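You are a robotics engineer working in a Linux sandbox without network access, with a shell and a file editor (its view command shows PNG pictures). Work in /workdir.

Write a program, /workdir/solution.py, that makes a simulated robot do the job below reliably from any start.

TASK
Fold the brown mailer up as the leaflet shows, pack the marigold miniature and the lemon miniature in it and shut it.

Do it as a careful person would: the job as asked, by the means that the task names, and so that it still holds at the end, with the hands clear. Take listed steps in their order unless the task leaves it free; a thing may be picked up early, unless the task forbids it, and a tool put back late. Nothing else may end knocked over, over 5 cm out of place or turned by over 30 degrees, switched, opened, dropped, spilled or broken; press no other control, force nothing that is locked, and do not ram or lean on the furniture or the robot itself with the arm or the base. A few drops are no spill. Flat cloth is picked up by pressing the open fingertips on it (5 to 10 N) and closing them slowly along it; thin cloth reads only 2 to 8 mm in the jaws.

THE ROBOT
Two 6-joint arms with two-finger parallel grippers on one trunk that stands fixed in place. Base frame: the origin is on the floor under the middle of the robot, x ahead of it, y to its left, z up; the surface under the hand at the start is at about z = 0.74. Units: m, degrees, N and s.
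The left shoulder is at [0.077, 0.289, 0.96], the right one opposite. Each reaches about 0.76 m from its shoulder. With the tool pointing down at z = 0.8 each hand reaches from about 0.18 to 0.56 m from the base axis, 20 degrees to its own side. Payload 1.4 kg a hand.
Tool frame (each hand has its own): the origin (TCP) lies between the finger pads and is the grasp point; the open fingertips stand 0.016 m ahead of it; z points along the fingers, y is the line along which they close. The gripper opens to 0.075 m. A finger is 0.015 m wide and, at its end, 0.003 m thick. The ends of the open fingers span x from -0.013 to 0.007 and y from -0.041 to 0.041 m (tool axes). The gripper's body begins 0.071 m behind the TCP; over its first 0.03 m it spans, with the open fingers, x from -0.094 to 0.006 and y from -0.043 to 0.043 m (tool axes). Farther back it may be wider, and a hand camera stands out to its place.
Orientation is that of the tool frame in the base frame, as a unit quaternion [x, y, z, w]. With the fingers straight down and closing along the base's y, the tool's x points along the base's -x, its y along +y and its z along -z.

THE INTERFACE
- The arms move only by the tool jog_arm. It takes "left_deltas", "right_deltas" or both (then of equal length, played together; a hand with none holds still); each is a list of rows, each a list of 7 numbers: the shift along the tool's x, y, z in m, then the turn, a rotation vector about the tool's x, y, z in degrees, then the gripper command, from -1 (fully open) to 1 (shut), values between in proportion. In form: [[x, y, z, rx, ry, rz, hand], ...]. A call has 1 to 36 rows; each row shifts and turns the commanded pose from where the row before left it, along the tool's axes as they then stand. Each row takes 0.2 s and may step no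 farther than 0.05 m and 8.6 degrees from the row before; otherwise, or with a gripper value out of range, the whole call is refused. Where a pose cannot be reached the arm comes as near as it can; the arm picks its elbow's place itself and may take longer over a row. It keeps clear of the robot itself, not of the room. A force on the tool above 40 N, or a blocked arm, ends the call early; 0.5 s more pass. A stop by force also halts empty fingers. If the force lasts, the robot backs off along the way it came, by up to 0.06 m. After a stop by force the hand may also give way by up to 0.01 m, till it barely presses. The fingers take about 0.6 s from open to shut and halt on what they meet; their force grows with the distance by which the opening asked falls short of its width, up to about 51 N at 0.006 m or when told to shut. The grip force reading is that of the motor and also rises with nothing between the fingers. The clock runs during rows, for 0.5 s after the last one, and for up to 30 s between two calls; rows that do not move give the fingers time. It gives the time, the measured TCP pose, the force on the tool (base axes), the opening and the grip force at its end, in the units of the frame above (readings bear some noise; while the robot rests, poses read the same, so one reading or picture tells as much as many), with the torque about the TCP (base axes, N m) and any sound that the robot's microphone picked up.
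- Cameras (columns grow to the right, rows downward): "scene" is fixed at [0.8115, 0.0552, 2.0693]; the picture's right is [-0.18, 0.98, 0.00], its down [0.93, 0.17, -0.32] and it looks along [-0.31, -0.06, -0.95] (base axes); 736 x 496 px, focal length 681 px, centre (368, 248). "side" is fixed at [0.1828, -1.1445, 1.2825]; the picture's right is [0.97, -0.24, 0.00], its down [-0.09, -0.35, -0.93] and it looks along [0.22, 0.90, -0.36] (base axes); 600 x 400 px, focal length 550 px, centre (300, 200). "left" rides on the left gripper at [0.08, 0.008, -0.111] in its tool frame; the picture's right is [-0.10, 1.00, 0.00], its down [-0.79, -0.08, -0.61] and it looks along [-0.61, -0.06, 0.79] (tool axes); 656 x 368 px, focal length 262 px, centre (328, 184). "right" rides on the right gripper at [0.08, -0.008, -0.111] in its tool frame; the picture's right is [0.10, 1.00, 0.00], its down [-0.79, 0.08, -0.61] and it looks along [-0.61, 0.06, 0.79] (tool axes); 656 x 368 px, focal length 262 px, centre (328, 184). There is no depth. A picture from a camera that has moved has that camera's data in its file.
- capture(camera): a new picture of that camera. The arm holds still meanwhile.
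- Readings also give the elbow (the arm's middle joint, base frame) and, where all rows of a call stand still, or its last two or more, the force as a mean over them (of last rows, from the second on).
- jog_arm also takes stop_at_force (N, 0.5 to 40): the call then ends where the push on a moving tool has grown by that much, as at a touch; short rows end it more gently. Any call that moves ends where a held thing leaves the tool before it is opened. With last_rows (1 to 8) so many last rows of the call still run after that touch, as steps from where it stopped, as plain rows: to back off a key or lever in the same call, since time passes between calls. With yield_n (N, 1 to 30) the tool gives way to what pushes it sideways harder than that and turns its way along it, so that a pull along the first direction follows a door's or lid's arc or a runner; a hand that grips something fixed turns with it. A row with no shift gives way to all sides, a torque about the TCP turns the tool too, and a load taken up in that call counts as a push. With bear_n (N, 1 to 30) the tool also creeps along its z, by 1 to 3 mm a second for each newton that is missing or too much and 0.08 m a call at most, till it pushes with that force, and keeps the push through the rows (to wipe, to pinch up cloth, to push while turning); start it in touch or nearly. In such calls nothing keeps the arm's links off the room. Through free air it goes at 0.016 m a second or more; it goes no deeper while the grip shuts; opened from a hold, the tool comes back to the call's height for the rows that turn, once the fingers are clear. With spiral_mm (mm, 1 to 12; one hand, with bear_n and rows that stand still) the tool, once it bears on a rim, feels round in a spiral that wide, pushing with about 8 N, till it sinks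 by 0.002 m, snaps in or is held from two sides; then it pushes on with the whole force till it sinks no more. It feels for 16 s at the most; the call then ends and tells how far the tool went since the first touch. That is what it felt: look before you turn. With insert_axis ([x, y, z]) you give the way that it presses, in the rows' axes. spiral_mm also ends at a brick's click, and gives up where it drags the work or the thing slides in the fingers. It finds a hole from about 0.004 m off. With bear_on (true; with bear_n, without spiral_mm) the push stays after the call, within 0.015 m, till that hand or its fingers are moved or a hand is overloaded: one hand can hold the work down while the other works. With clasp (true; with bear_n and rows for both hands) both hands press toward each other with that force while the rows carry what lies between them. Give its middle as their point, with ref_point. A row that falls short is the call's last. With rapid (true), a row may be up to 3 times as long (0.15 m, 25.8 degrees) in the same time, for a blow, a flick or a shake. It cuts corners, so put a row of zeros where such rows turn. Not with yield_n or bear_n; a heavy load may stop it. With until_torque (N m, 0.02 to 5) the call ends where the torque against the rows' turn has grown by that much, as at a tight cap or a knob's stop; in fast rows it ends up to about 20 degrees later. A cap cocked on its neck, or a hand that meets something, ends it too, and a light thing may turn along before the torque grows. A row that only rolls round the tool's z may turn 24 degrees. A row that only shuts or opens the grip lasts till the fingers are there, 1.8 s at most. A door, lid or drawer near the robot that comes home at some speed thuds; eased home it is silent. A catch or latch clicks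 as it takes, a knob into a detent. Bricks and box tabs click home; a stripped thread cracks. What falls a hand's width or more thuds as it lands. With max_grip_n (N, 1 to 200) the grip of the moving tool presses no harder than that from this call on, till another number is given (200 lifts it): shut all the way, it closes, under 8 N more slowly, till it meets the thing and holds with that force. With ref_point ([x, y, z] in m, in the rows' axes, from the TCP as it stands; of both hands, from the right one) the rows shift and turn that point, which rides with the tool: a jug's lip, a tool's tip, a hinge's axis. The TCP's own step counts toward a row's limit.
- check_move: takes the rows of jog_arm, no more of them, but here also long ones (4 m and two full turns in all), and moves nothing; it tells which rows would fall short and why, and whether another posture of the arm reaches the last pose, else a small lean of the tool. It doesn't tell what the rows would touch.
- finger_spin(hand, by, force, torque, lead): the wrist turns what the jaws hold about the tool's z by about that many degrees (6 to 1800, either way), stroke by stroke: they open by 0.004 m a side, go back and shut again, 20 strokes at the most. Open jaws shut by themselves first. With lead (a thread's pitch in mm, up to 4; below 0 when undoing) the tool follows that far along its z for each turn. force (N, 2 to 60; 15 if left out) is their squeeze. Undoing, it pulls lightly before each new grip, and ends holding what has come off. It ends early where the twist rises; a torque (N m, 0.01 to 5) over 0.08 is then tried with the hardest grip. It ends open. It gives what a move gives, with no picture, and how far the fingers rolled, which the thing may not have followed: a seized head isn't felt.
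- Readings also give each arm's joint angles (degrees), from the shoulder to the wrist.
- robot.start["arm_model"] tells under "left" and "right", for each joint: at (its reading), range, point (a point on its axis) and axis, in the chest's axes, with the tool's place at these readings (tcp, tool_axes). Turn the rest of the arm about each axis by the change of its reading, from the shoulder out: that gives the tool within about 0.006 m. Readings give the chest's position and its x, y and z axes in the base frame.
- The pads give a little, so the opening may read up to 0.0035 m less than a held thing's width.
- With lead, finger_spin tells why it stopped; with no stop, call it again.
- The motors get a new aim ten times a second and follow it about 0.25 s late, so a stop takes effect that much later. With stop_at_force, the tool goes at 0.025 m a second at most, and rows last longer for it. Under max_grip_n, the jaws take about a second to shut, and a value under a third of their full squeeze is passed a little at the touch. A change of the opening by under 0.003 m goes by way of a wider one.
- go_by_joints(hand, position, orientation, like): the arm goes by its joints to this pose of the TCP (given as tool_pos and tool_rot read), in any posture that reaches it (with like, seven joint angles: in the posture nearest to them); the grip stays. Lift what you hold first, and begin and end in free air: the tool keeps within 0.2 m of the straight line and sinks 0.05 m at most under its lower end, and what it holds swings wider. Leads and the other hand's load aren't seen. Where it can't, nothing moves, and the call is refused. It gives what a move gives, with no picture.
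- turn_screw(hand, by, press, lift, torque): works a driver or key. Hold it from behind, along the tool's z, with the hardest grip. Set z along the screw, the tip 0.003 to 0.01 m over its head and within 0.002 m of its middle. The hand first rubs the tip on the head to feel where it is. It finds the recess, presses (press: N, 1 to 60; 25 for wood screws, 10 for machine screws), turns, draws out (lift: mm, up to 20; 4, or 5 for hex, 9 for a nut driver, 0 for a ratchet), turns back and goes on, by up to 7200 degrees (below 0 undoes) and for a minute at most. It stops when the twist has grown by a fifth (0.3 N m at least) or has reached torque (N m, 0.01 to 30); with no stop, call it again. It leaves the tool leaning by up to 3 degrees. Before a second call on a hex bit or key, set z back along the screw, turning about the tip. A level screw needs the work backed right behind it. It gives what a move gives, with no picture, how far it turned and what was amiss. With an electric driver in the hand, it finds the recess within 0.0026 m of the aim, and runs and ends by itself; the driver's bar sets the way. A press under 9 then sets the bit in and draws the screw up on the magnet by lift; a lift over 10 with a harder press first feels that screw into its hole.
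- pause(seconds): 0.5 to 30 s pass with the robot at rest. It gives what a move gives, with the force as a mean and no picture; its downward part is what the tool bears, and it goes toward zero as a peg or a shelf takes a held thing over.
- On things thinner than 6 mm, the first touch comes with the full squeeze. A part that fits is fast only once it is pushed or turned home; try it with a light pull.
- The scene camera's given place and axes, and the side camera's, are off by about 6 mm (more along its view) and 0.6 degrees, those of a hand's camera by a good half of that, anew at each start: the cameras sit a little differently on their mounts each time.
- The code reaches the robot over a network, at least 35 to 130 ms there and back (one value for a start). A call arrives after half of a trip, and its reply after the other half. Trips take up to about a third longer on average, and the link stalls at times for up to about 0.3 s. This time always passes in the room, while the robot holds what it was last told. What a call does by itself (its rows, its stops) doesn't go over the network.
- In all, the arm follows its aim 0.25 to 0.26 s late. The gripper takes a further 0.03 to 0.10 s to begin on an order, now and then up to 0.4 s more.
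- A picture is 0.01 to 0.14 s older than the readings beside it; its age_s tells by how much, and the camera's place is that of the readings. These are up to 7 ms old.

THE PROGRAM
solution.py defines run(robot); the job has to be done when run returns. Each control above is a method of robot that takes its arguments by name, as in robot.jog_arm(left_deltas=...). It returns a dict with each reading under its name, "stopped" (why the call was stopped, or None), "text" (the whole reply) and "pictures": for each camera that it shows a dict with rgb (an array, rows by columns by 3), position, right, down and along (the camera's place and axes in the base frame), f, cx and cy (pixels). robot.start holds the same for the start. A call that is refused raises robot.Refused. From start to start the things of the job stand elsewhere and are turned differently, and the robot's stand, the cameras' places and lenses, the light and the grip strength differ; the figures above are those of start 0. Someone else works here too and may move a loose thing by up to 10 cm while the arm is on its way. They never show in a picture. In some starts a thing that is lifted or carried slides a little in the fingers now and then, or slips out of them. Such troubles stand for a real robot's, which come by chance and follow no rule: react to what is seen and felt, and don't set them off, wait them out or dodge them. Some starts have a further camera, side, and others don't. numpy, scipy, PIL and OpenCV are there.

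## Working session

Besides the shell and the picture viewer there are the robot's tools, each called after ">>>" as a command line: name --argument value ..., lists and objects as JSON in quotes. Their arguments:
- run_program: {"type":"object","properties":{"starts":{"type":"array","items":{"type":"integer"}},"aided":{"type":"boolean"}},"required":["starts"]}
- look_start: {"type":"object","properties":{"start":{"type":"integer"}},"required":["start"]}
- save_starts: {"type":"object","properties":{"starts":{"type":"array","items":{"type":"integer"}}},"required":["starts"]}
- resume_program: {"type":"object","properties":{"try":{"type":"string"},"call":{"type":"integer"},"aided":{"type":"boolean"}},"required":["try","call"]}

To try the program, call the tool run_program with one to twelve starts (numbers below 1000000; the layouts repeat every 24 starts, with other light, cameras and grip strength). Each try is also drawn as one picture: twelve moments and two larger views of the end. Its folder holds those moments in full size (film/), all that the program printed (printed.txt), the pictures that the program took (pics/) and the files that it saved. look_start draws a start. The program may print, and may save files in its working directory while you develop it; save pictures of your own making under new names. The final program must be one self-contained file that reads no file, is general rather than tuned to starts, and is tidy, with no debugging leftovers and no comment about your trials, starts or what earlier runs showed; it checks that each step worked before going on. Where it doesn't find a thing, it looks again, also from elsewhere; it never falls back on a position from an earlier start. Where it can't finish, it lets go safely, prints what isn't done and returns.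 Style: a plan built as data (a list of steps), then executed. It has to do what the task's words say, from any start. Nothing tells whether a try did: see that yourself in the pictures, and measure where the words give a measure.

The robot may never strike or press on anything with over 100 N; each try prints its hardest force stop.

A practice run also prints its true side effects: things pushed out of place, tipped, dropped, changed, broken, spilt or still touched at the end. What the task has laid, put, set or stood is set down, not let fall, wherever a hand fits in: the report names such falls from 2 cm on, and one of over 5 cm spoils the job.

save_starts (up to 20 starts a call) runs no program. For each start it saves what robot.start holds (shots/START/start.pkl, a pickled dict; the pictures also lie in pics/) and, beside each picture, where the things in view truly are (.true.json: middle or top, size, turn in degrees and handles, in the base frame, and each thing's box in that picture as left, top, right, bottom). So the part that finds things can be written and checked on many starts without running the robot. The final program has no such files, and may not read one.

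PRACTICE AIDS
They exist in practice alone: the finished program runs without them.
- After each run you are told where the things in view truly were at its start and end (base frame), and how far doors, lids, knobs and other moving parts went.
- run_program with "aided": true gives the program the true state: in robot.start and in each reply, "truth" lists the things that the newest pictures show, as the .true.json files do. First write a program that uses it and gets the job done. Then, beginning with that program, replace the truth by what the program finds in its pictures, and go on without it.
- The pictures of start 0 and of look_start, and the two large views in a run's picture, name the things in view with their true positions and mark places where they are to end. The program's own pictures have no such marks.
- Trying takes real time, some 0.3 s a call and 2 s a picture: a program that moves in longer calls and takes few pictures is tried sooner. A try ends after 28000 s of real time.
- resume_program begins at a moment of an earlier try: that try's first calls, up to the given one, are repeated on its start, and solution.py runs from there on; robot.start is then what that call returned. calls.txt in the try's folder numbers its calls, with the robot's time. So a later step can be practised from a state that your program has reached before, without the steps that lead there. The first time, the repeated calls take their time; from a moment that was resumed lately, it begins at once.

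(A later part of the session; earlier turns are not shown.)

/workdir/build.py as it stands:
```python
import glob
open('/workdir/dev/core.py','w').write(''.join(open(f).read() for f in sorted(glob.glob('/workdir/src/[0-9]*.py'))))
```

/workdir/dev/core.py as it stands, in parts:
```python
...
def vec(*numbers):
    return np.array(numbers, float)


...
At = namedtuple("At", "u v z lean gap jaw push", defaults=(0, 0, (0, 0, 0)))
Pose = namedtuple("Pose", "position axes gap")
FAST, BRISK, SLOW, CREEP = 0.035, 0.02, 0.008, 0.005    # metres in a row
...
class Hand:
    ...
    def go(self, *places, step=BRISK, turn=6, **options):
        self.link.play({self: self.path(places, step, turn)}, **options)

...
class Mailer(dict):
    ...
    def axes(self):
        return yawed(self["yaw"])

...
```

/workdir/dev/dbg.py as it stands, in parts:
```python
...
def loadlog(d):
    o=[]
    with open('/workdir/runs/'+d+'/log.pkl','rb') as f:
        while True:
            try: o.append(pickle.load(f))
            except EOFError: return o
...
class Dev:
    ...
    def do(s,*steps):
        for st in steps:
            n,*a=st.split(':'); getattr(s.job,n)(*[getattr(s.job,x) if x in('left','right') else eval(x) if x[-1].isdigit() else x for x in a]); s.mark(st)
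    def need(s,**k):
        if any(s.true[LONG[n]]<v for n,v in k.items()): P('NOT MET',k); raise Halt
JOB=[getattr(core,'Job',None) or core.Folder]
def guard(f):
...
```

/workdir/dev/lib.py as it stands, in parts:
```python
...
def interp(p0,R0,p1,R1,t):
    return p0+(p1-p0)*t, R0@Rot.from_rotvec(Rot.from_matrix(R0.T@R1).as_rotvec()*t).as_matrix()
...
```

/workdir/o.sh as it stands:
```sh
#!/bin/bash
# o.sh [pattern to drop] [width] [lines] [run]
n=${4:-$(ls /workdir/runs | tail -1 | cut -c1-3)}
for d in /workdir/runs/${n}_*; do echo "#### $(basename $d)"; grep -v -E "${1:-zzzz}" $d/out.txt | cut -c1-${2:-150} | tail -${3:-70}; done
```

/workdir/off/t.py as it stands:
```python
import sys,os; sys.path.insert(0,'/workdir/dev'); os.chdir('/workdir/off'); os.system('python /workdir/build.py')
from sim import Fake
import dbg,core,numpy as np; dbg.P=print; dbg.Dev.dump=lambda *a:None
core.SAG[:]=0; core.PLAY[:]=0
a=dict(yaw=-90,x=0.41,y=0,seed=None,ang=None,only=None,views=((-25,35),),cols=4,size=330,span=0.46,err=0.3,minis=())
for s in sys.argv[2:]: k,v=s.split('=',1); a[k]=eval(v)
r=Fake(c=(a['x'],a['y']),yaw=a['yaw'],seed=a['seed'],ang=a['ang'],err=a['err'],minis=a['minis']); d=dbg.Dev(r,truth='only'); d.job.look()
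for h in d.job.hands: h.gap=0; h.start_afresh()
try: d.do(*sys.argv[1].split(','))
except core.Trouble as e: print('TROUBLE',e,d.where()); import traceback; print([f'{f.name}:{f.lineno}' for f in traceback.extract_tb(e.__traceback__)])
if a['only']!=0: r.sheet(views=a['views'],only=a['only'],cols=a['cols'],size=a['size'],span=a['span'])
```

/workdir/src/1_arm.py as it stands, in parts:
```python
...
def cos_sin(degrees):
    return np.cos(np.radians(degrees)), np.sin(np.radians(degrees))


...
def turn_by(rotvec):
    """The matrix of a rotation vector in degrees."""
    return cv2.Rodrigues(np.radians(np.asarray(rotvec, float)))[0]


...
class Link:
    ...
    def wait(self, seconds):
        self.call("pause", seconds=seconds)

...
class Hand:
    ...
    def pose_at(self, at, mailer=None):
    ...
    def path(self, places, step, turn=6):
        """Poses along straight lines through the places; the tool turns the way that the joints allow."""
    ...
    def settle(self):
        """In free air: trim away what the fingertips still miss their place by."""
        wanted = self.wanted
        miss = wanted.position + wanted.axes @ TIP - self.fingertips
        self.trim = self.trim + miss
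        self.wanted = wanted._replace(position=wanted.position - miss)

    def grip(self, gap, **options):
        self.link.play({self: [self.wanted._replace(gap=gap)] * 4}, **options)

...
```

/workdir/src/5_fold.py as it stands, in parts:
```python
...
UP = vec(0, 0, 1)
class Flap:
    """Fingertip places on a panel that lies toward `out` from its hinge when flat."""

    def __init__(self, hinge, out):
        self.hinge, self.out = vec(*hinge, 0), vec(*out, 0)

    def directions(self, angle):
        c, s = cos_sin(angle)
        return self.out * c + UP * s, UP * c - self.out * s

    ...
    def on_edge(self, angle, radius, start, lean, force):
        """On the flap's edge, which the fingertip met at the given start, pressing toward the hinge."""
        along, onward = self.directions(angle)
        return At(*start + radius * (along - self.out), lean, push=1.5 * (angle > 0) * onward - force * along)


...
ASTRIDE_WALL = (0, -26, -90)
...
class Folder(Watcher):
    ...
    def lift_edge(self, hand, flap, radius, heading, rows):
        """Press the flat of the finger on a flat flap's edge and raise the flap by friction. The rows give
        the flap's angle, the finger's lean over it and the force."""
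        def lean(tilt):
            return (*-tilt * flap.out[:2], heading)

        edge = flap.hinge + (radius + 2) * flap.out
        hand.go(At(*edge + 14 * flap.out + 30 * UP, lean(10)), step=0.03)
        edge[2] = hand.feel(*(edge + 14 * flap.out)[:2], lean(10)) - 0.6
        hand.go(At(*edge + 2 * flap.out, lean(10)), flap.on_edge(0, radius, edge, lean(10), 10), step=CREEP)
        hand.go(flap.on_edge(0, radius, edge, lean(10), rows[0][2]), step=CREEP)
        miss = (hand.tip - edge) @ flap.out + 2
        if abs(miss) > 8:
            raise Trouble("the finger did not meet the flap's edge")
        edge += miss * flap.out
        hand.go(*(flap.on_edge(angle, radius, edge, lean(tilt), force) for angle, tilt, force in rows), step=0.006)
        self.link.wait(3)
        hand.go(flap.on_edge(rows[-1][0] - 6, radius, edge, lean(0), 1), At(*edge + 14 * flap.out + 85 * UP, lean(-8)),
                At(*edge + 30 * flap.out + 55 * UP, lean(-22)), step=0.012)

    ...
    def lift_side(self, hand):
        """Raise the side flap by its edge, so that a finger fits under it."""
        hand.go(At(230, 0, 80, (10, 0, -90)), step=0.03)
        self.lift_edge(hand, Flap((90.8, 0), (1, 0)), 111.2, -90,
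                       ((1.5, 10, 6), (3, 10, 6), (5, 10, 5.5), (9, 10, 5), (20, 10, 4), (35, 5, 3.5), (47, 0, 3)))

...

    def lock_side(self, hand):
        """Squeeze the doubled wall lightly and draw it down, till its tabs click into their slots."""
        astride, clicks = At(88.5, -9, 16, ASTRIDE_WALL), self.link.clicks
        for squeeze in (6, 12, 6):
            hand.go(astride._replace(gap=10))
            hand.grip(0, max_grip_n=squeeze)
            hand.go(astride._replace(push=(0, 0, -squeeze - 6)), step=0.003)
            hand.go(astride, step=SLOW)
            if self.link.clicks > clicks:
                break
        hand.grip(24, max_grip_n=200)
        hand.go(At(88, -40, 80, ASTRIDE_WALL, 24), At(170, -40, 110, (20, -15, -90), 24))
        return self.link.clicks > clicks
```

```bash
cd /workdir; grep -E "^\[(21[2-9]|22)" runs/065_start4/out.txt | cut -c1-150; python - <<'E'
import sys; sys.path.insert(0,'dev')
from dbg import *
for run,ns in(('058_start4',range(172,178)),('065_start4',range(224,230))):
  for e in loadlog(run):
    if e['n'] in ns and e['control']!='look': r=e['readings']; h='left' if run<'06' else 'right'; print(e['n'],r[h+'_tool_pos'],r[h+'_ft_force'],[t['now'] for k in('outer wall','wall top','inner wall') for t in r['truth'] if t['name'].endswith(h+' '+k)],[t['centre'] for t in r['truth'] if t['name']=='brown mailer'], e['hands'][h]['trim']*1000)
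print(e['gauge'])
E
grep -A3 gauge runs/056_start4/out.txt
```

```text
[212 454s] hold_inside:  l(45 -22 22.1) F(2 -4 2)
[213 455s] feel<hold_down:  l(43 -8 14.9) F(3 -4 3)
[214 456s] feel<hold_down:  l(41 -8 8.6) F(3 -4 2)
[215 457s] feel<hold_down:  l(41 -7 4.8) F(0 -2 5)
[216 458s] feel<hold_down:  l(40 -6 3.7) F(2 -3 9)
[217 460s] hold_down<hold_inside:  l(41 -11 0.3) F(-3 3 13)
[219 462s] lift_side:  r(227 9 80.7) F(-1 -5 1)
[220 464s] lift_edge<lift_side:  r(215 2 32.5) F(0 -0 3)
[221 465s] feel<lift_edge:  r(217 2 17.0) F(0 -1 3)
[222 466s] feel<lift_edge:  r(218 1 7.9) F(-1 -1 3)
[223 467s] feel<lift_edge:  r(218 2 2.9) F(-1 -1 3)
[224 467s] feel<lift_edge:  r(218 1 1.1) F(0 -0 1)
[225 468s] feel<lift_edge:  r(218 1 -0.9) F(-0 -2 6)
[226 469s] feel<lift_edge:  r(218 1 -1.2) F(-1 1 9)
[227 472s] lift_edge<lift_side:  r(200 1 -0.7) F(8 6 4)
[228 473s] lift_edge<lift_side:  r(200 1 -1.3) F(2 -3 6)
[229 477s] lift_edge<lift_side:  r(158 1 77.5) F(-1 1 -4)
172 [0.4201, 0.199, 0.7574] [-4.6, 1.4, 3.9] [0.0, -0.5, 0.5] [[0.429, -0.008, 0.741]] [ 0.2 -0.4 -0.1]
173 [0.4204, 0.1988, 0.7557] [-0.1, 1.4, 2.4] [0.0, -0.5, 0.5] [[0.429, -0.008, 0.741]] [ 0.2 -0.4 -0.1]
174 [0.4204, 0.1989, 0.7548] [-2.5, 0.8, 6.2] [0.0, -0.5, 0.5] [[0.429, -0.008, 0.741]] [ 0.2 -0.4 -0.1]
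175 [0.4226, 0.1792, 0.7551] [-8.7, 12.1, 4.8] [0.0, -0.5, 0.5] [[0.429, -0.008, 0.741]] [ 0.2 -0.4 -0.1]
176 [0.4219, 0.1813, 0.7547] [-4.1, 4.1, 4.8] [0.0, -0.5, 0.5] [[0.429, -0.008, 0.741]] [ 0.2 -0.4 -0.1]
177 [0.4249, 0.145, 0.8389] [0.7, 0.6, -3.4] [29.4, 24.8, 13.8] [[0.429, -0.009, 0.741]] [ 0.2 -0.4 -0.1]
224 [0.4392, -0.2269, 0.7576] [-0.3, -0.3, 1.4] [0.0, -0.0, -0.0] [[0.43, -0.01, 0.741]] [0.4 0.5 0. ]
225 [0.4393, -0.227, 0.7556] [-2.1, 0.0, 6.0] [0.0, -0.0, -0.0] [[0.43, -0.01, 0.741]] [0.4 0.5 0. ]
226 [0.4392, -0.227, 0.7553] [0.5, 0.7, 8.8] [0.0, -0.0, -0.0] [[0.43, -0.01, 0.741]] [0.4 0.5 0. ]
227 [0.4382, -0.2076, 0.756] [6.0, -7.4, 4.5] [0.0, -0.0, 0.0] [[0.43, -0.01, 0.741]] [0.4 0.5 0. ]
228 [0.4381, -0.2104, 0.7557] [-2.8, -2.1, 6.0] [0.0, -0.0, 0.0] [[0.43, -0.01, 0.741]] [0.4 0.5 0. ]
229 [0.4362, -0.1701, 0.8361] [1.4, 0.7, -3.6] [0.4, -0.4, -0.3] [[0.43, -0.01, 0.741]] [0.4 0.5 0. ]
(array([0., 0., 0.]), np.float64(0.16373202685494448))
gauge [ 9.2  3.4 -1. ] 0.2 
 left [ 0.7 -0.   0.   4.8  1.9 -2.8] [32.5  1.6 -5.2] [ 1.1 -1.1 -0.9] [-0.   0.1  0.1] 
 right [-0.3  0.1  0.  -2.2  0.9  1.1] [2.3 6.8 2.4] [ 0.3  0.5 -2.4] [-0. -0. -0.]
== [41] calibrate_all (0.463 0.012 -48)   real 99s
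```

```bash
cd /workdir; python - <<'E'
s=open('src/5_fold.py').read()
s=s.replace('''        hand.go(flap.on_edge(0, radius, edge, lean(10), rows[0][2]), step=CREEP)
        miss = (hand.tip - edge) @ flap.out + 2
''','''        hand.go(*(flap.on_edge(0, radius, edge, lean(10), force) for force in (2, rows[0][2])), step=CREEP)
        miss = (hand.tip - edge) @ flap.out + 2
''')
s=s.replace("((1.5, 10, 6), (3, 10, 6), (5, 10, 5.5), (9, 10, 5), (20, 10, 4), (35, 5, 3.5), (47, 0, 3))","((1.5, 10, 6), (3, 10, 6), (5, 10, 6), (9, 10, 6), (20, 10, 5), (35, 5, 4), (47, 0, 3))")
s=s.replace("        edge += miss * flap.out\n","        edge += min(miss, 0) * flap.out\n")
open('src/5_fold.py','w').write(s)
E
python build.py
cat > solution.py <<'E'
import sys; sys.path.insert(0,'/workdir/dev')
from dbg import *
@guard
def run(robot):
    d=Dev(robot,('065_start4',218),truth='only'); j=d.job; h=j.left
    d.do('lift_side:right'); d.need(ro=3); d.do('raise_side:right','roll_side:right','lock_side:right','leave_inside:left','look')
E
```

```text
(no output)
```

>>> resume_program --try "065_start4" --call 218 --aided true

```text
start 4: the program ran to its end; ended at 540 s after 43 calls; force stops 0; side effects: none; picture: runs/066_start4/film.png
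truly, at the start (base frame, m): brown mailer middle [0.454, 0.009, 0.741], turned -48.0 degrees; marigold miniature middle [0.494, 0.405, 0.748], turned 73.0 degrees; brown mailer inside top [0.457, 0.012, 0.742], turned -48.0 degrees; lemon miniature middle [0.462, -0.319, 0.748], turned -31.0 degrees; brown mailer front wall middle [0.394, -0.045, 0.741], turned to 0.0 degrees (shut 90.0, open 0.0); brown mailer left front ear middle [0.32, 0.038, 0.741], turned to -0.0 degrees (shut 90.0, open 0.0); brown mailer right front ear middle [0.47, -0.127, 0.741], turned to -0.0 degrees (shut 90.0, open 0.0); brown mailer left inner wall middle [0.335, 0.139, 0.741], turned to 0.0 degrees (shut 90.0, open 0.0); brown mailer left wall top middle [0.354, 0.118, 0.741], turned to 0.0 degrees (shut 90.0, open 0.0); brown mailer left outer wall middle [0.374, 0.096, 0.741], turned to -0.0 degrees (shut 90.0, open 0.0); brown mailer left back ear middle [0.437, 0.145, 0.741], turned to 0.0 degrees (shut 90.0, open 0.0); brown mailer right outer wall middle [0.533, -0.078, 0.741], turned to -0.0 degrees (shut 90.0, open 0.0); brown mailer right wall top middle [0.553, -0.1, 0.741], turned to 0.0 degrees (shut 90.0, open 0.0); brown mailer right inner wall middle [0.572, -0.121, 0.741], turned to 0.0 degrees (shut 90.0, open 0.0); brown mailer back wall middle [0.513, 0.063, 0.741], turned to -0.0 degrees (shut 90.0, open 0.0); brown mailer left lid wing middle [0.504, 0.193, 0.741], turned to 0.0 degrees (shut 90.0, open 0.0)
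truly, at the end (base frame, m): brown mailer middle [0.43, -0.009, 0.741], turned -88.0 degrees; marigold miniature middle [0.494, 0.405, 0.748], turned 73.0 degrees; brown mailer inside top [0.434, -0.009, 0.742], turned -88.0 degrees; lemon miniature middle [0.462, -0.319, 0.748], turned -31.0 degrees; brown mailer left wall top middle [0.426, 0.08, 0.795], turned to 87.5 degrees (shut 90.0, open 0.0); brown mailer right wall top middle [0.433, -0.098, 0.795], turned to 85.5 degrees (shut 90.0, open 0.0); brown mailer right lid wing middle [0.488, -0.109, 0.849], turned to 0.7 degrees (shut 90.0, open 0.0); brown mailer left front ear middle [0.394, 0.079, 0.768], turned to 89.4 degrees (shut 90.0, open 0.0); brown mailer left outer wall middle [0.426, 0.082, 0.768], turned to 89.5 degrees (shut 90.0, open 0.0); brown mailer left lid wing middle [0.48, 0.096, 0.849], turned to 0.9 degrees (shut 90.0, open 0.0); brown mailer right front ear middle [0.4, -0.099, 0.768], turned to 89.4 degrees (shut 90.0, open 0.0); brown mailer left inner wall middle [0.426, 0.077, 0.769], turned to 91.8 degrees (shut 90.0, open 0.0); brown mailer right outer wall middle [0.433, -0.1, 0.768], turned to 89.5 degrees (shut 90.0, open 0.0); brown mailer left back ear middle [0.459, 0.081, 0.768], turned to 89.4 degrees (shut 90.0, open 0.0); brown mailer right back ear middle [0.465, -0.096, 0.768], turned to 89.4 degrees (shut 90.0, open 0.0); brown mailer front wall middle [0.374, -0.011, 0.768], turned to 85.1 degrees (shut 90.0, open 0.0)
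truly, parts that move: brown mailer front wall turns from 90 (shut) to 0 (open) degrees: 0 at the start, 0 to 85.1 on the way, 85.1 at the end; brown mailer left front ear turns from 90 (shut) to 0 (open) degrees: -0 at the start, -0 to 89.4 on the way, 89.4 at the end; brown mailer right front ear turns from 90 (shut) to 0 (open) degrees: -0 at the start, -0 to 91.6 on the way, 89.4 at the end; brown mailer left inner wall turns from 90 (shut) to 0 (open) degrees: 0 at the start, 0 to 92.3 on the way, 91.8 at the end; brown mailer left wall top turns from 90 (shut) to 0 (open) degrees: 0 at the start, 0 to 88.1 on the way, 87.5 at the end; brown mailer left outer wall turns from 90 (shut) to 0 (open) degrees: -0 at the start, -0 to 89.5 on the way, 89.5 at the end; brown mailer left back ear turns from 90 (shut) to 0 (open) degrees: 0 at the start, 0 to 89.4 on the way, 89.4 at the end; brown mailer right outer wall turns from 90 (shut) to 0 (open) degrees: -0 at the start, -0 to 90.5 on the way, 89.5 at the end
```

```bash
cd /workdir; ./o.sh 'feel<|^==.*look' 150 64
```

```text
#### 066_start4
[219 462s] lift_side: F=85 B=85 L=9 lfe=89 lbe=89 lo=90 lt=88 li=92 rfe=87 rbe=89 r(227 9 80.9) F(-0 -5 1)
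[220 464s] lift_edge<lift_side:  r(216 2 32.4) F(0 -0 3)
[227 472s] lift_edge<lift_side:  r(199 1 -1.0) F(11 -8 4)
[228 474s] lift_edge<lift_side:  r(200 1 -1.3) F(7 -7 6)
[229 478s] lift_edge<lift_side: ro=32 rt=22 ri=12 r(161 0 78.6) F(0 5 -3)
[230 482s] lift_edge<lift_side wait: 
[231 485s] lift_edge<lift_side: ro=11 rt=7 ri=0 r(234 -0 53.1) F(-0 0 2)
== [231] lift_side:right (0.439 -0.006 -88) F=85 B=85 L=9 lfe=89 lbe=89 lo=90 lt=88 li=92 rfe=87 rbe=89 ro=11 rt=7  real 60s
[232 486s] raise_side:  r(222 -12 16.9) F(0 -0 3)
[233 487s] raise_side: rt=14 ri=5 r(182 -9 12.4) F(5 5 -3)
[234 490s] raise_side: ro=81 r(95 -12 79.7) F(1 6 -2)
[235 494s] raise_side wait: 
[236 496s] raise_side: ro=43 rt=9 ri=1 r(174 -6 50.3) F(-2 -6 3)
== [236] raise_side:right (0.439 -0.006 -88) F=85 B=85 L=9 lfe=89 lbe=89 lo=90 lt=88 li=92 rfe=87 rbe=89 ro=43 rt=9  real 87s
[237 497s] roll_side:  r(194 -8 38.1) F(-2 -7 3) o49.8
[238 498s] grip<roll_side:  r(194 -9 37.6) F(-2 -5 2) o49.8
[239 501s] roll_side: ro=88 rt=12 r(101 -7 85.0) F(1 6 -2) o49.8
[240 504s] roll_side: rfe=90 ro=90 rt=39 ri=13 r(75 -8 72.9) F(-1 5 -2) o49.8
[241 505s] roll_side: rt=74 r(69 -8 55.6) F(2 -5 2) o49.8
[242 507s] roll_side: rt=96 ri=34 r(72 -7 32.4) F(2 -4 2) o36.0
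[243 509s] roll_side: ri=66 r(82 -7 20.8) F(-2 -1 4) o20.3
[244 510s] roll_side: rbe=92 rt=74 ri=99 r(84 -7 19.4) F(-2 -1 5) o10.1
== [244] roll_side:right (0.439 -0.006 -88) F=85 B=85 L=8 lfe=89 lbe=89 lo=90 lt=88 li=92 rfe=92 rbe=92 ro=90 rt=74 ri=99  real 123s
[245 511s] lock_side:  r(84 -7 19.2) F(-2 1 7) o10.1
[246 513s] grip<lock_side:  r(84 -7 19.2) F(-2 2 6) o9.9
[247 515s] lock_side:  r(85 -8 15.0) F(-2 -0 11) o9.4
[248 516s] lock_side: rt=70 ri=110 r(86 -7 16.6) F(-0 -0 1) o6.0
[249 518s] lock_side: rt=73 ri=104 r(85 -4 18.3) F(-3 4 -2) o9.8
[250 519s] grip<lock_side: ri=108 r(86 -3 18.2) F(-2 -0 0) o6.2
[251 522s] lock_side: rt=77 ri=103 r(87 -5 15.9) F(-1 -1 16) o6.2
[252 524s] lock_side:  r(85 -4 18.3) F(3 -6 -0) o6.2
[253 526s] lock_side: rt=73 r(85 -4 18.1) F(1 -0 1) o10.2
[254 527s] grip<lock_side: rt=76 r(85 -4 18.1) F(1 2 0) o6.3
[255 530s] lock_side: rt=86 ri=94 r(87 -5 16.7) F(-1 -1 9) o6.4
[256 531s] lock_side:  r(86 -3 17.7) F(-3 2 -0) o6.4
[257 532s] grip<lock_side:  r(87 -2 18.9) F(-0 1 -1) o24.4
[258 535s] lock_side:  r(172 -36 109.0) F(-1 1 -3) o24.4
== [258] lock_side:right (0.438 -0.006 -88) F=85 B=85 L=9 lfe=89 lbe=89 lo=90 lt=88 li=92 rfe=89 rbe=89 ro=91 rt=86 ri=94  real 194s
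[259 537s] ease_off<leave_inside:  l(38 -6 16.8) F(1 1 -4)
[260 540s] leave_inside: L=6 l(169 -49 100.5) F(-3 4 -1)
== [260] leave_inside:left (0.439 -0.006 -88) F=85 B=87 L=6 lfe=89 lbe=89 lo=90 lt=88 li=92 rfe=89 rbe=89 ro=90 rt=86 ri=94  real 204s
```

```bash
cd /workdir; python - <<'E'
s=open('src/5_fold.py').read()
a=s.index('    def lock_side(self, hand):')
s=s[:a]+'''    def lock_side(self, hand):
        """Squeeze the doubled wall shut, then slide a light grip down it till its tabs click into their slots."""
        astride, clicks = At(88.5, -9, 18, ASTRIDE_WALL), self.link.clicks
        for squeeze in (7, 10, 5):
            hand.go(astride._replace(gap=11))
            hand.grip(0, max_grip_n=30)
            hand.go(astride, astride._replace(z=8, push=(0, 0, -1.5 * squeeze)), step=0.003, max_grip_n=squeeze)
            hand.go(astride._replace(z=8), step=SLOW)
            hand.grip(11, max_grip_n=200)
            if self.link.clicks > clicks:
                break
        hand.grip(24)
        hand.go(At(88, -40, 80, ASTRIDE_WALL, 24), At(170, -40, 110, (20, -15, -90), 24))
        return self.link.clicks > clicks
'''
open('src/5_fold.py','w').write(s)
E
python build.py
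cat > solution.py <<'E'
import sys; sys.path.insert(0,'/workdir/dev')
from dbg import *
@guard
def run(robot):
    d=Dev(robot,('066_start4',244),truth='only'); j=d.job; h=j.right
    d.do('lock_side:right','leave_inside:left','look')
E
```

```text
(no output)
```

>>> resume_program --try "066_start4" --call 244 --aided true

```text
start 4: the program ran to its end; ended at 528 s after 10 calls; force stops 0; side effects: none; picture: runs/067_start4/film.png
truly, at the start (base frame, m): brown mailer middle [0.454, 0.009, 0.741], turned -48.0 degrees; marigold miniature middle [0.494, 0.405, 0.748], turned 73.0 degrees; brown mailer inside top [0.457, 0.012, 0.742], turned -48.0 degrees; lemon miniature middle [0.462, -0.319, 0.748], turned -31.0 degrees; brown mailer front wall middle [0.394, -0.045, 0.741], turned to 0.0 degrees (shut 90.0, open 0.0); brown mailer left front ear middle [0.32, 0.038, 0.741], turned to -0.0 degrees (shut 90.0, open 0.0); brown mailer right front ear middle [0.47, -0.127, 0.741], turned to -0.0 degrees (shut 90.0, open 0.0); brown mailer left inner wall middle [0.335, 0.139, 0.741], turned to 0.0 degrees (shut 90.0, open 0.0); brown mailer left wall top middle [0.354, 0.118, 0.741], turned to 0.0 degrees (shut 90.0, open 0.0); brown mailer left outer wall middle [0.374, 0.096, 0.741], turned to -0.0 degrees (shut 90.0, open 0.0); brown mailer left back ear middle [0.437, 0.145, 0.741], turned to 0.0 degrees (shut 90.0, open 0.0); brown mailer right outer wall middle [0.533, -0.078, 0.741], turned to -0.0 degrees (shut 90.0, open 0.0); brown mailer right wall top middle [0.553, -0.1, 0.741], turned to 0.0 degrees (shut 90.0, open 0.0); brown mailer right inner wall middle [0.572, -0.121, 0.741], turned to 0.0 degrees (shut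 90.0, open 0.0); brown mailer back wall middle [0.513, 0.063, 0.741], turned to -0.0 degrees (shut 90.0, open 0.0); brown mailer left lid wing middle [0.504, 0.193, 0.741], turned to 0.0 degrees (shut 90.0, open 0.0)
truly, at the end (base frame, m): brown mailer middle [0.43, -0.009, 0.741], turned -88.0 degrees; marigold miniature middle [0.494, 0.405, 0.748], turned 73.0 degrees; brown mailer inside top [0.434, -0.009, 0.742], turned -88.0 degrees; lemon miniature middle [0.462, -0.319, 0.748], turned -31.0 degrees; brown mailer left wall top middle [0.427, 0.08, 0.795], turned to 87.6 degrees (shut 90.0, open 0.0); brown mailer right wall top middle [0.433, -0.097, 0.795], turned to 89.8 degrees (shut 90.0, open 0.0); brown mailer left front ear middle [0.394, 0.079, 0.768], turned to 89.4 degrees (shut 90.0, open 0.0); brown mailer right lid wing middle [0.488, -0.109, 0.849], turned to 0.7 degrees (shut 90.0, open 0.0); brown mailer left lid wing middle [0.48, 0.096, 0.849], turned to 0.9 degrees (shut 90.0, open 0.0); brown mailer left outer wall middle [0.427, 0.082, 0.768], turned to 89.5 degrees (shut 90.0, open 0.0); brown mailer right front ear middle [0.401, -0.098, 0.768], turned to 89.4 degrees (shut 90.0, open 0.0); brown mailer left inner wall middle [0.427, 0.077, 0.769], turned to 91.9 degrees (shut 90.0, open 0.0); brown mailer right outer wall middle [0.433, -0.1, 0.768], turned to 89.5 degrees (shut 90.0, open 0.0); brown mailer right inner wall middle [0.433, -0.095, 0.769], turned to 90.6 degrees (shut 90.0, open 0.0); brown mailer left back ear middle [0.459, 0.081, 0.768], turned to 89.4 degrees (shut 90.0, open 0.0); brown mailer right back ear middle [0.465, -0.096, 0.768], turned to 89.4 degrees (shut 90.0, open 0.0)
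truly, parts that move: brown mailer front wall turns from 90 (shut) to 0 (open) degrees: 0 at the start, 0 to 85.1 on the way, 85.1 at the end; brown mailer left front ear turns from 90 (shut) to 0 (open) degrees: -0 at the start, -0 to 89.4 on the way, 89.4 at the end; brown mailer right front ear turns from 90 (shut) to 0 (open) degrees: -0 at the start, -0 to 91.6 on the way, 89.4 at the end; brown mailer left inner wall turns from 90 (shut) to 0 (open) degrees: 0 at the start, 0 to 92.3 on the way, 91.9 at the end; brown mailer left wall top turns from 90 (shut) to 0 (open) degrees: 0 at the start, 0 to 88.1 on the way, 87.6 at the end; brown mailer left outer wall turns from 90 (shut) to 0 (open) degrees: -0 at the start, -0 to 89.5 on the way, 89.5 at the end; brown mailer left back ear turns from 90 (shut) to 0 (open) degrees: 0 at the start, 0 to 89.4 on the way, 89.4 at the end; brown mailer right outer wall turns from 90 (shut) to 0 (open) degrees: -0 at the start, -0 to 90.5 on the way, 89.5 at the end
```

```bash
cd /workdir; ./o.sh 'feel<|^==.*look' 150 64
```

```text
#### 067_start4
[245 511s] lock_side: F=85 B=85 L=8 lfe=89 lbe=89 lo=90 lt=88 li=92 rfe=89 rbe=89 ro=89 rt=75 ri=97 r(85 -6 19.9) F(-5 4 -2) o12.9
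[246 513s] grip<lock_side: ri=106 r(85 -7 19.5) F(2 -4 -0) o5.7
   >> ['heard: click, click']
[247 516s] lock_side: rt=90 ri=91 r(86 -8 8.8) F(-0 1 13) o6.6
[248 517s] lock_side:  r(86 -7 10.1) F(1 -6 0) o6.3
[249 519s] grip<lock_side:  box(-2 0 0 t0) r(86 -7 10.0) F(2 -4 1) o11.3
[250 520s] grip<lock_side:  box(-2 0 0 t0) r(86 -7 10.0) F(-1 1 -0) o24.4
[251 523s] lock_side:  box(-2 0 0 t0) r(172 -37 109.8) F(-1 1 -4) o24.4
== [251] lock_side:right (0.439 -0.005 -88) F=85 B=85 L=9 lfe=89 lbe=89 lo=90 lt=88 li=92 rfe=89 rbe=89 ro=89 rt=90 ri=91  real 36s
[252 525s] ease_off<leave_inside:  l(38 -6 15.3) F(1 1 -5)
[253 528s] leave_inside: L=6 l(168 -49 102.4) F(-3 4 -1)
== [253] leave_inside:left (0.439 -0.006 -88) F=85 B=87 L=6 lfe=89 lbe=89 lo=90 lt=88 li=92 rfe=89 rbe=89 ro=90 rt=90 ri=91  real 46s
```

```bash
cd /workdir
python - <<'E'
import json,glob,pickle,numpy as np
for s in range(24):
    f=glob.glob(f'shots/{s}/pics/*scene.true.json') or glob.glob(f'shots/{s}/*scene*.true.json')
    T=json.load(open(f[0])); T=T if isinstance(T,list) else T.get('things',T)
    o=''
    for t in T:
        if t['name'] in('brown mailer',) or 'miniature' in t['name'] and 'goal' not in t['name']: o+=' %s(%.2f %.2f %4.0f)'%(t['name'][:3],*t['centre'][:2],t['yaw'])
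    print(s,' '.join(sorted(o.replace(') ',')|').strip().split('|'))))
print([t for t in T if 'miniature' in t['name'] or 'inside' in t['name']])
E
```

```text
0 bro(0.41 0.02  -76) lem(0.48 -0.35  129) mar(0.48 0.32  -43)
1 bro(0.50 -0.05  -53) lem(0.51 -0.34   -2) mar(0.43 0.29  136)
2 bro(0.48 0.08 -109) lem(0.53 -0.28 -139) mar(0.52 0.39  122)
3 bro(0.48 -0.01   46) lem(0.50 -0.24  -95) mar(0.44 0.36 -165)
4 bro(0.45 0.01  -48) lem(0.46 -0.32  -31) mar(0.49 0.41   73)
5 bro(0.45 0.08 -106) lem(0.50 -0.31  -82) mar(0.58 0.34   -8)
6 bro(0.42 0.02  -48) lem(0.36 -0.41 -116) mar(0.37 0.35  119)
7 bro(0.40 -0.05 -111) lem(0.49 -0.23  100) mar(0.47 0.33  -75)
8 bro(0.36 0.08  -81) lem(0.48 -0.25 -134) mar(0.31 0.40   54)
9 bro(0.35 0.11  -70) lem(0.48 -0.13  -76) mar(0.36 0.38 -159)
10 bro(0.55 0.13   33) lem(0.53 -0.33   91) mar(0.53 0.40  131)
11 bro(0.46 0.08  -88) lem(0.47 -0.24   50) mar(0.54 0.35  -55)
12 bro(0.46 -0.03  -99) lem(0.58 -0.35  -21) mar(0.51 0.30   61)
13 bro(0.49 0.06  -31) lem(0.46 -0.21  159) mar(0.41 0.30  -41)
14 bro(0.45 0.10 -116) lem(0.42 -0.22   54) mar(0.50 0.44   69)
15 bro(0.45 0.16 -147) lem(0.54 -0.19  -67) mar(0.42 0.38 -105)
16 bro(0.48 0.08   14) lem(0.55 -0.13 -178) mar(0.55 0.46   65)
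17 bro(0.46 -0.08  -86) lem(0.53 -0.39 -166) mar(0.48 0.26   84)
18 bro(0.39 0.08  -71) lem(0.50 -0.18 -153) mar(0.54 0.34   82)
19 bro(0.45 0.05  -64) lem(0.45 -0.19   53) mar(0.52 0.35  -50)
20 bro(0.45 -0.13 -117) lem(0.49 -0.42  -75) mar(0.41 0.24  137)
21 bro(0.49 0.07  -75) lem(0.55 -0.21  178) mar(0.44 0.34   88)
22 bro(0.54 0.04   23) lem(0.51 -0.22 -164) mar(0.40 0.35   87)
23 bro(0.42 0.14 -116) lem(0.42 -0.20   41) mar(0.45 0.41   17)
[{'name': 'marigold miniature', 'centre': [0.452, 0.406, 0.748], 'size': [0.052, 0.074, 0.016], 'yaw': 17.0, 'tilt': 0, 'foot_top_z': [0.74, 0.756]}, {'name': 'brown mailer inside', 'top': [0.42, 0.142, 0.742], 'size': [0.142, 0.081], 'yaw': -116.0}, {'name': 'lemon miniature', 'centre': [0.418, -0.204, 0.748], 'size': [0.052, 0.074, 0.016], 'yaw': 41.0, 'tilt': 0, 'foot_top_z': [0.74, 0.756], 'box': [482, 262, 538, 315]}]
```

View /workdir/runs/067_start4/film.png

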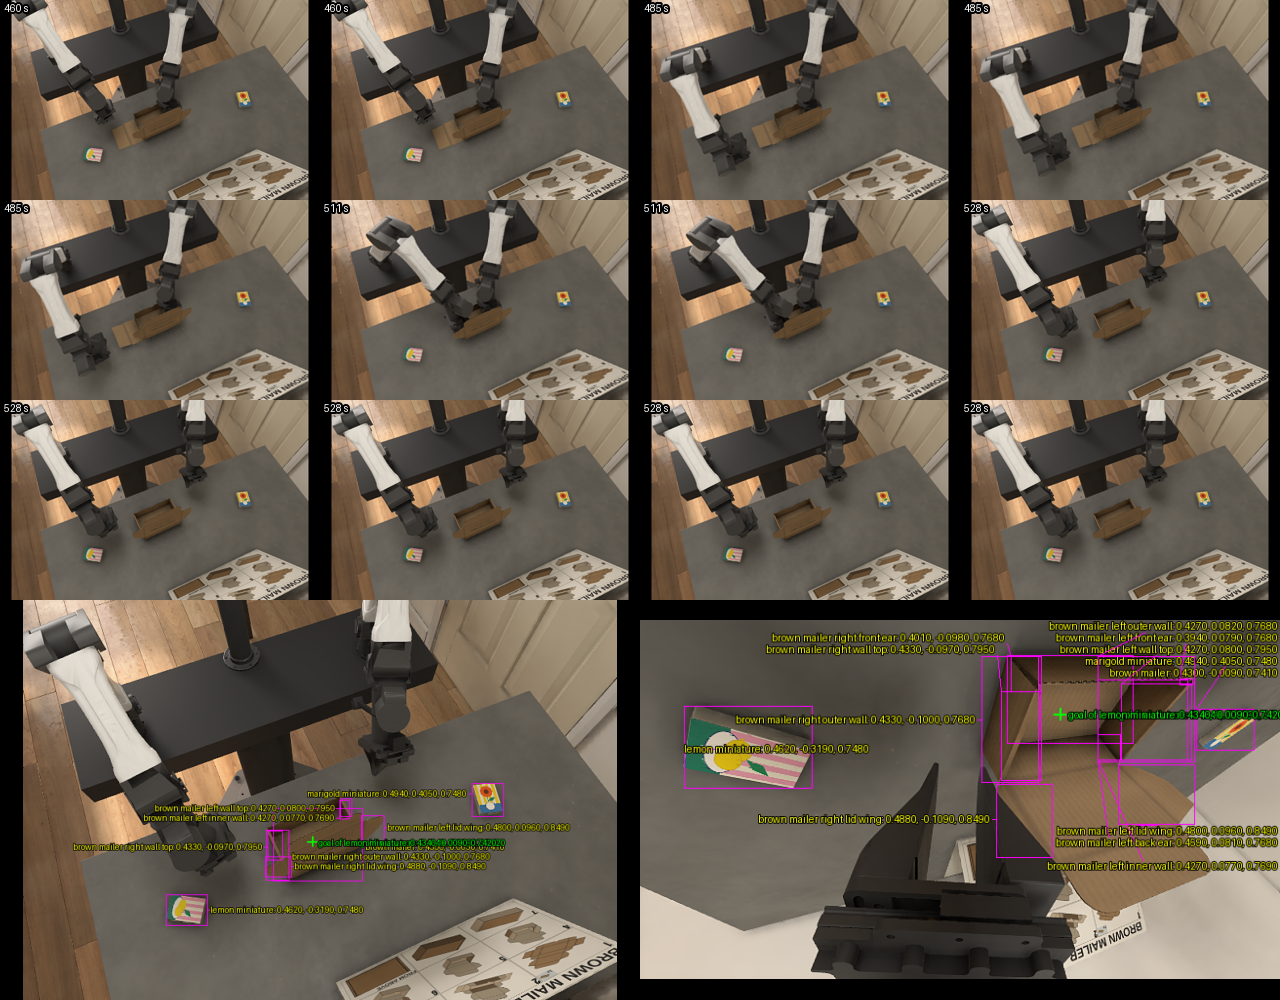

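```bash
cd /workdir; python - <<'E'
s=open('src/5_fold.py').read()
s=s.replace('''    def __init__(self, hinge, out):
        self.hinge, self.out = vec(*hinge, 0), vec(*out, 0)''','''    def __init__(self, hinge, out, height=0):
        self.hinge, self.out = vec(*hinge, height), vec(*out, 0)''')
open('src/5_fold.py','w').write(s)
E
cat > src/7_lid.py <<'E'


# ---------------------------------------------------------------- the lid

ON_SIDE_WALL = At(88.5, -28, 30, (0, -36, -90))
FROM_THE_SIDE = (54, 0, 180)


class Shutter(Folder):
    def pinch_wall(self, hand):
        above = ON_SIDE_WALL._replace(v=-40, z=78, gap=28)
        hand.go(At(170, -50, 100, (12, -30, -90), 28), above, step=0.03)
        hand.settle()
        hand.go(ON_SIDE_WALL._replace(gap=28), step=0.012)
        hand.grip(0)
        hand.go(ON_SIDE_WALL._replace(push=(0, 0, -6)))

    def leave_wall(self, hand):
        hand.go(ON_SIDE_WALL)
        hand.grip(28)
        hand.go(ON_SIDE_WALL._replace(v=-40, z=78, gap=28), At(170, -50, 100, (12, -30, -90), 28))

    def lid(self):
        return Flap((0, 53.5 + 54.1 * cos_sin(self.mailer["back"])[0]), (0, 1), 54.7)

    def crease_tuck(self, hand):
        """Pinch the tuck flap from the side and twist it about its crease."""
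        mailer, lid = self.mailer, self.lid()
        standing = mailer["back"] + mailer["lid"]

        def holding(angle, bend, gap=0, back=0):
            crease = lid.hinge + 104.5 * lid.directions(angle)[0]
            pose = hand.pose_at(At(*crease + vec(52 + 0.8 * back, 0, 21 + 0.6 * back), FROM_THE_SIDE, gap))
            pivot, turn = mailer.centre + mailer.axes @ crease / 1000, turn_by(mailer.axes[:, 0] * (angle + bend - 90))
            return Pose(pivot + turn @ (pose.position - pivot), turn @ pose.axes, gap)

        hand.go(At(200, -10, 170, (35, -5, 215), 44), holding(standing, 0, 44, 70), step=0.03)
        hand.settle()
        hand.go(holding(standing, 0, 44), step=0.012)
        hand.grip(0)
        hand.go(*(holding(np.interp(bend, (0, 100), (standing, 86)), bend) for bend in range(10, 101, 10)), turn=5)
        self.link.wait(3)
        hand.go(*(holding(np.interp(bend, (55, 100), (92, 86)), bend) for bend in (85, 70, 55)), turn=6)
        hand.grip(30)
        hand.go(holding(92, 55, 30, 80))

    def crease_wing(self, hand):
        """Roll a wing round with one jaw, then squeeze it flat on the lid, so that it springs back to square."""
        mailer, lid = self.mailer, self.lid()
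        root = lid.hinge + 38 * lid.directions(mailer["back"] + mailer["lid"])[0] + vec(82.4, 0, 0)

        def front_jaw(angle, radius, gap, force=0, give=0):
            c, s = cos_sin(angle)
            onward = vec(-s, -c, 0)
            tip = root + radius * vec(c, -s, 0) - np.interp(angle, (60, 130), (4, 1)) * onward + vec(0, gap / 2 - give, 0)
            return At(*tip, FROM_THE_SIDE, gap, push=force * onward)

        hand.go(At(210, 30, 140, (45, 0, 195), 46), At(185, 100, 110, FROM_THE_SIDE, 46), step=0.03)
        hand.settle()
        hand.go(front_jaw(-30, 34, 46))
        hand.go(*(front_jaw(angle, 31, 46, 2, give) for angle, give in ((0, 0), (25, 4), (50, 5), (70, 3), (90, 0))), step=0.006)
        hand.go(*(front_jaw(angle, 31, gap, 2) for angle, gap in ((102, 42), (114, 36), (125, 30), (135, 26), (143, 22))), step=0.004)
        hand.go(*(At(*root + vec(-28, 3 - gap / 2, 0), FROM_THE_SIDE, gap) for gap in (17, 12, 8)))
        hand.grip(0, max_grip_n=15)
        hand.grip(30, max_grip_n=200)
        hand.go(At(*root + vec(-20, -12, 0), FROM_THE_SIDE, 30), At(*root + vec(20, -14, 12), FROM_THE_SIDE, 30), At(210, 10, 140, (45, 0, 195), 30))

    def shut_lid(self, hand):
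        """Bring the lid down by the tuck flap, squeeze the two together till the flap is in, and press home."""
        lid = self.lid()

        def on_tuck(angle, bend):
            along, onward = lid.directions(angle + bend)
            return lid.hinge + 104.5 * lid.directions(angle)[0] + 28 * along - 0.75 * onward

        def on_lid(angle):
            along, onward = lid.directions(angle)
            return lid.hinge + 73 * along - 0.75 * onward

        def by_tip(tip, side, tilt, gap, press=0):
            return At(*tip + side * gap / 2 * vec(0, *cos_sin(tilt)), (0, -tilt, 0), gap, push=(0, 0, -press))

        def astride(angle, bend):
            front, rear = on_tuck(angle, bend), on_lid(angle)
            span = rear - front
            return by_tip(front, 1, np.degrees(np.arctan2(span[2], span[1])), np.linalg.norm(span), 1.5)

        standing, bend = self.mailer["back"] + self.mailer["lid"], self.mailer["tuck"]
        above = on_tuck(standing, bend) + 35 * UP
        hand.go(At(170, -10, 215, (10, -8, -40), 52), by_tip(above, 1, 8, 52), step=0.03)
        hand.settle()
        hand.go(by_tip(on_tuck(standing, bend), 1, 8, 52), step=SLOW)
        hand.go(*(by_tip(on_tuck(angle, bend), 1, tilt, 52, 2) for angle, bend, tilt in
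                  ((max(standing, 100), 75, 8), (112, 78, 6), (124, 76, 4), (135, 74, 2))), step=0.006)
        hand.go(astride(144, 72), step=0.004)
        hand.go(*(astride(*row) for row in ((145, 80), (146, 88), (147, 96), (148, 103), (149, 109))), step=0.003)
        hand.go(*(astride(angle, 109) for angle in (155, 162)), step=0.004)
        hand.go(*(by_tip(on_lid(angle), -1, tilt, gap, 2) for angle, tilt, gap in
                  ((164, 24, 39), (166, 19, 43), (168, 14, 47), (170, 9, 52), (172, 4, 58), (176, 0, 64))), step=0.003)
        hand.go(by_tip(on_lid(181), -1, 0, 64, 8), step=0.003)
        self.link.wait(6)
        hand.go(by_tip(on_lid(181), -1, 0, 64), by_tip(on_lid(181) + 25 * UP, -1, 0, 64), step=CREEP)
        hand.go(At(170, -10, 150, (10, -8, -40), 64), step=0.03)
E
cat build.py; sed -i "s/getattr(core,'Job',None) or core.Folder/getattr(core,'Job',None) or core.Shutter/" dev/dbg.py
cat > off/lid.sh <<'E'
#!/bin/bash
# lid.sh stages extra-angles [more args]
st=$1; ex=$2; shift; shift
python /workdir/off/t.py $st x=0.435 "ang={'B':87,'F':85,'L':6,'lfe':89,'lbe':89,'rfe':89,'rbe':89,'lo':90,'lt':90,'li':90,'ro':90,'rt':90,'ri':90,$ex}" "minis=((0.435,0.035,90),(0.435,-0.035,90))" "$@" 2>&1 | sed -E 's/(lfe|lbe|rfe|rbe|lo|lt|li|ro|rt|ri)=[0-9]+ //g' | cut -c1-200
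E
chmod +x off/lid.sh; off/lid.sh pinch_wall:left,crease_tuck:right,look,crease_wing:right,leave_wall:left,look,pinch_wall:right,crease_wing:left,leave_wall:right,look,shut_lid:right "" only=0
```

```text
import glob
open('/workdir/dev/core.py','w').write(''.join(open(f).read() for f in sorted(glob.glob('/workdir/src/[0-9]*.py'))))
[1 3s] pinch_wall: F=85 B=86 L=6 l(89 -40 77.9) F(5 -3 3) o28.0   | gap120 lim(15, 'l', -9, 3, 103, 73, 90, -9)
[2 4s] pinch_wall:  l(89 -28 30.2) F(-0 -3 4) o28.0   | gap120 lim(51, 'l')
[3 6s] grip<pinch_wall:  l(88 -27 30.1) F(-0 -2 4) o5.6  l.f:l.f:| gap120 lim(51, 'l')
[4 7s] pinch_wall:  l(88 -27 30.0) F(-1 -1 8) o5.6  l.f:l.f:| gap120 lim(50, 'l')
== [4] pinch_wall:left (0.435 -0.000 -90) F=85 B=84 L=6  real 1s
[5 11s] crease_tuck:  r(108 48 221.7) F(0 -7 1) o44.0  l.f:l.f:| gap120 lim(15, 'r', -9, 4, 102, 72, 88, -7)
[6 12s] crease_tuck:  r(52 50 180.2) F(2 -1 3) o44.0  l.f:l.f:| gap106 lim(11, 'r', 10, 37, 91, 34, 38, 107)
[7 14s] grip<crease_tuck: L=8 r(51 55 189.8) F(4 -0 8)  l.f:l.f:r.f:T=25 | gap107 lim(11, 'r', 10, 37, 91, 34, 38, 107)
TROUBLE the right hand cannot reach that far 
['<module>:9', 'do:102', 'crease_tuck:1030', 'go:288', 'play:148']
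```

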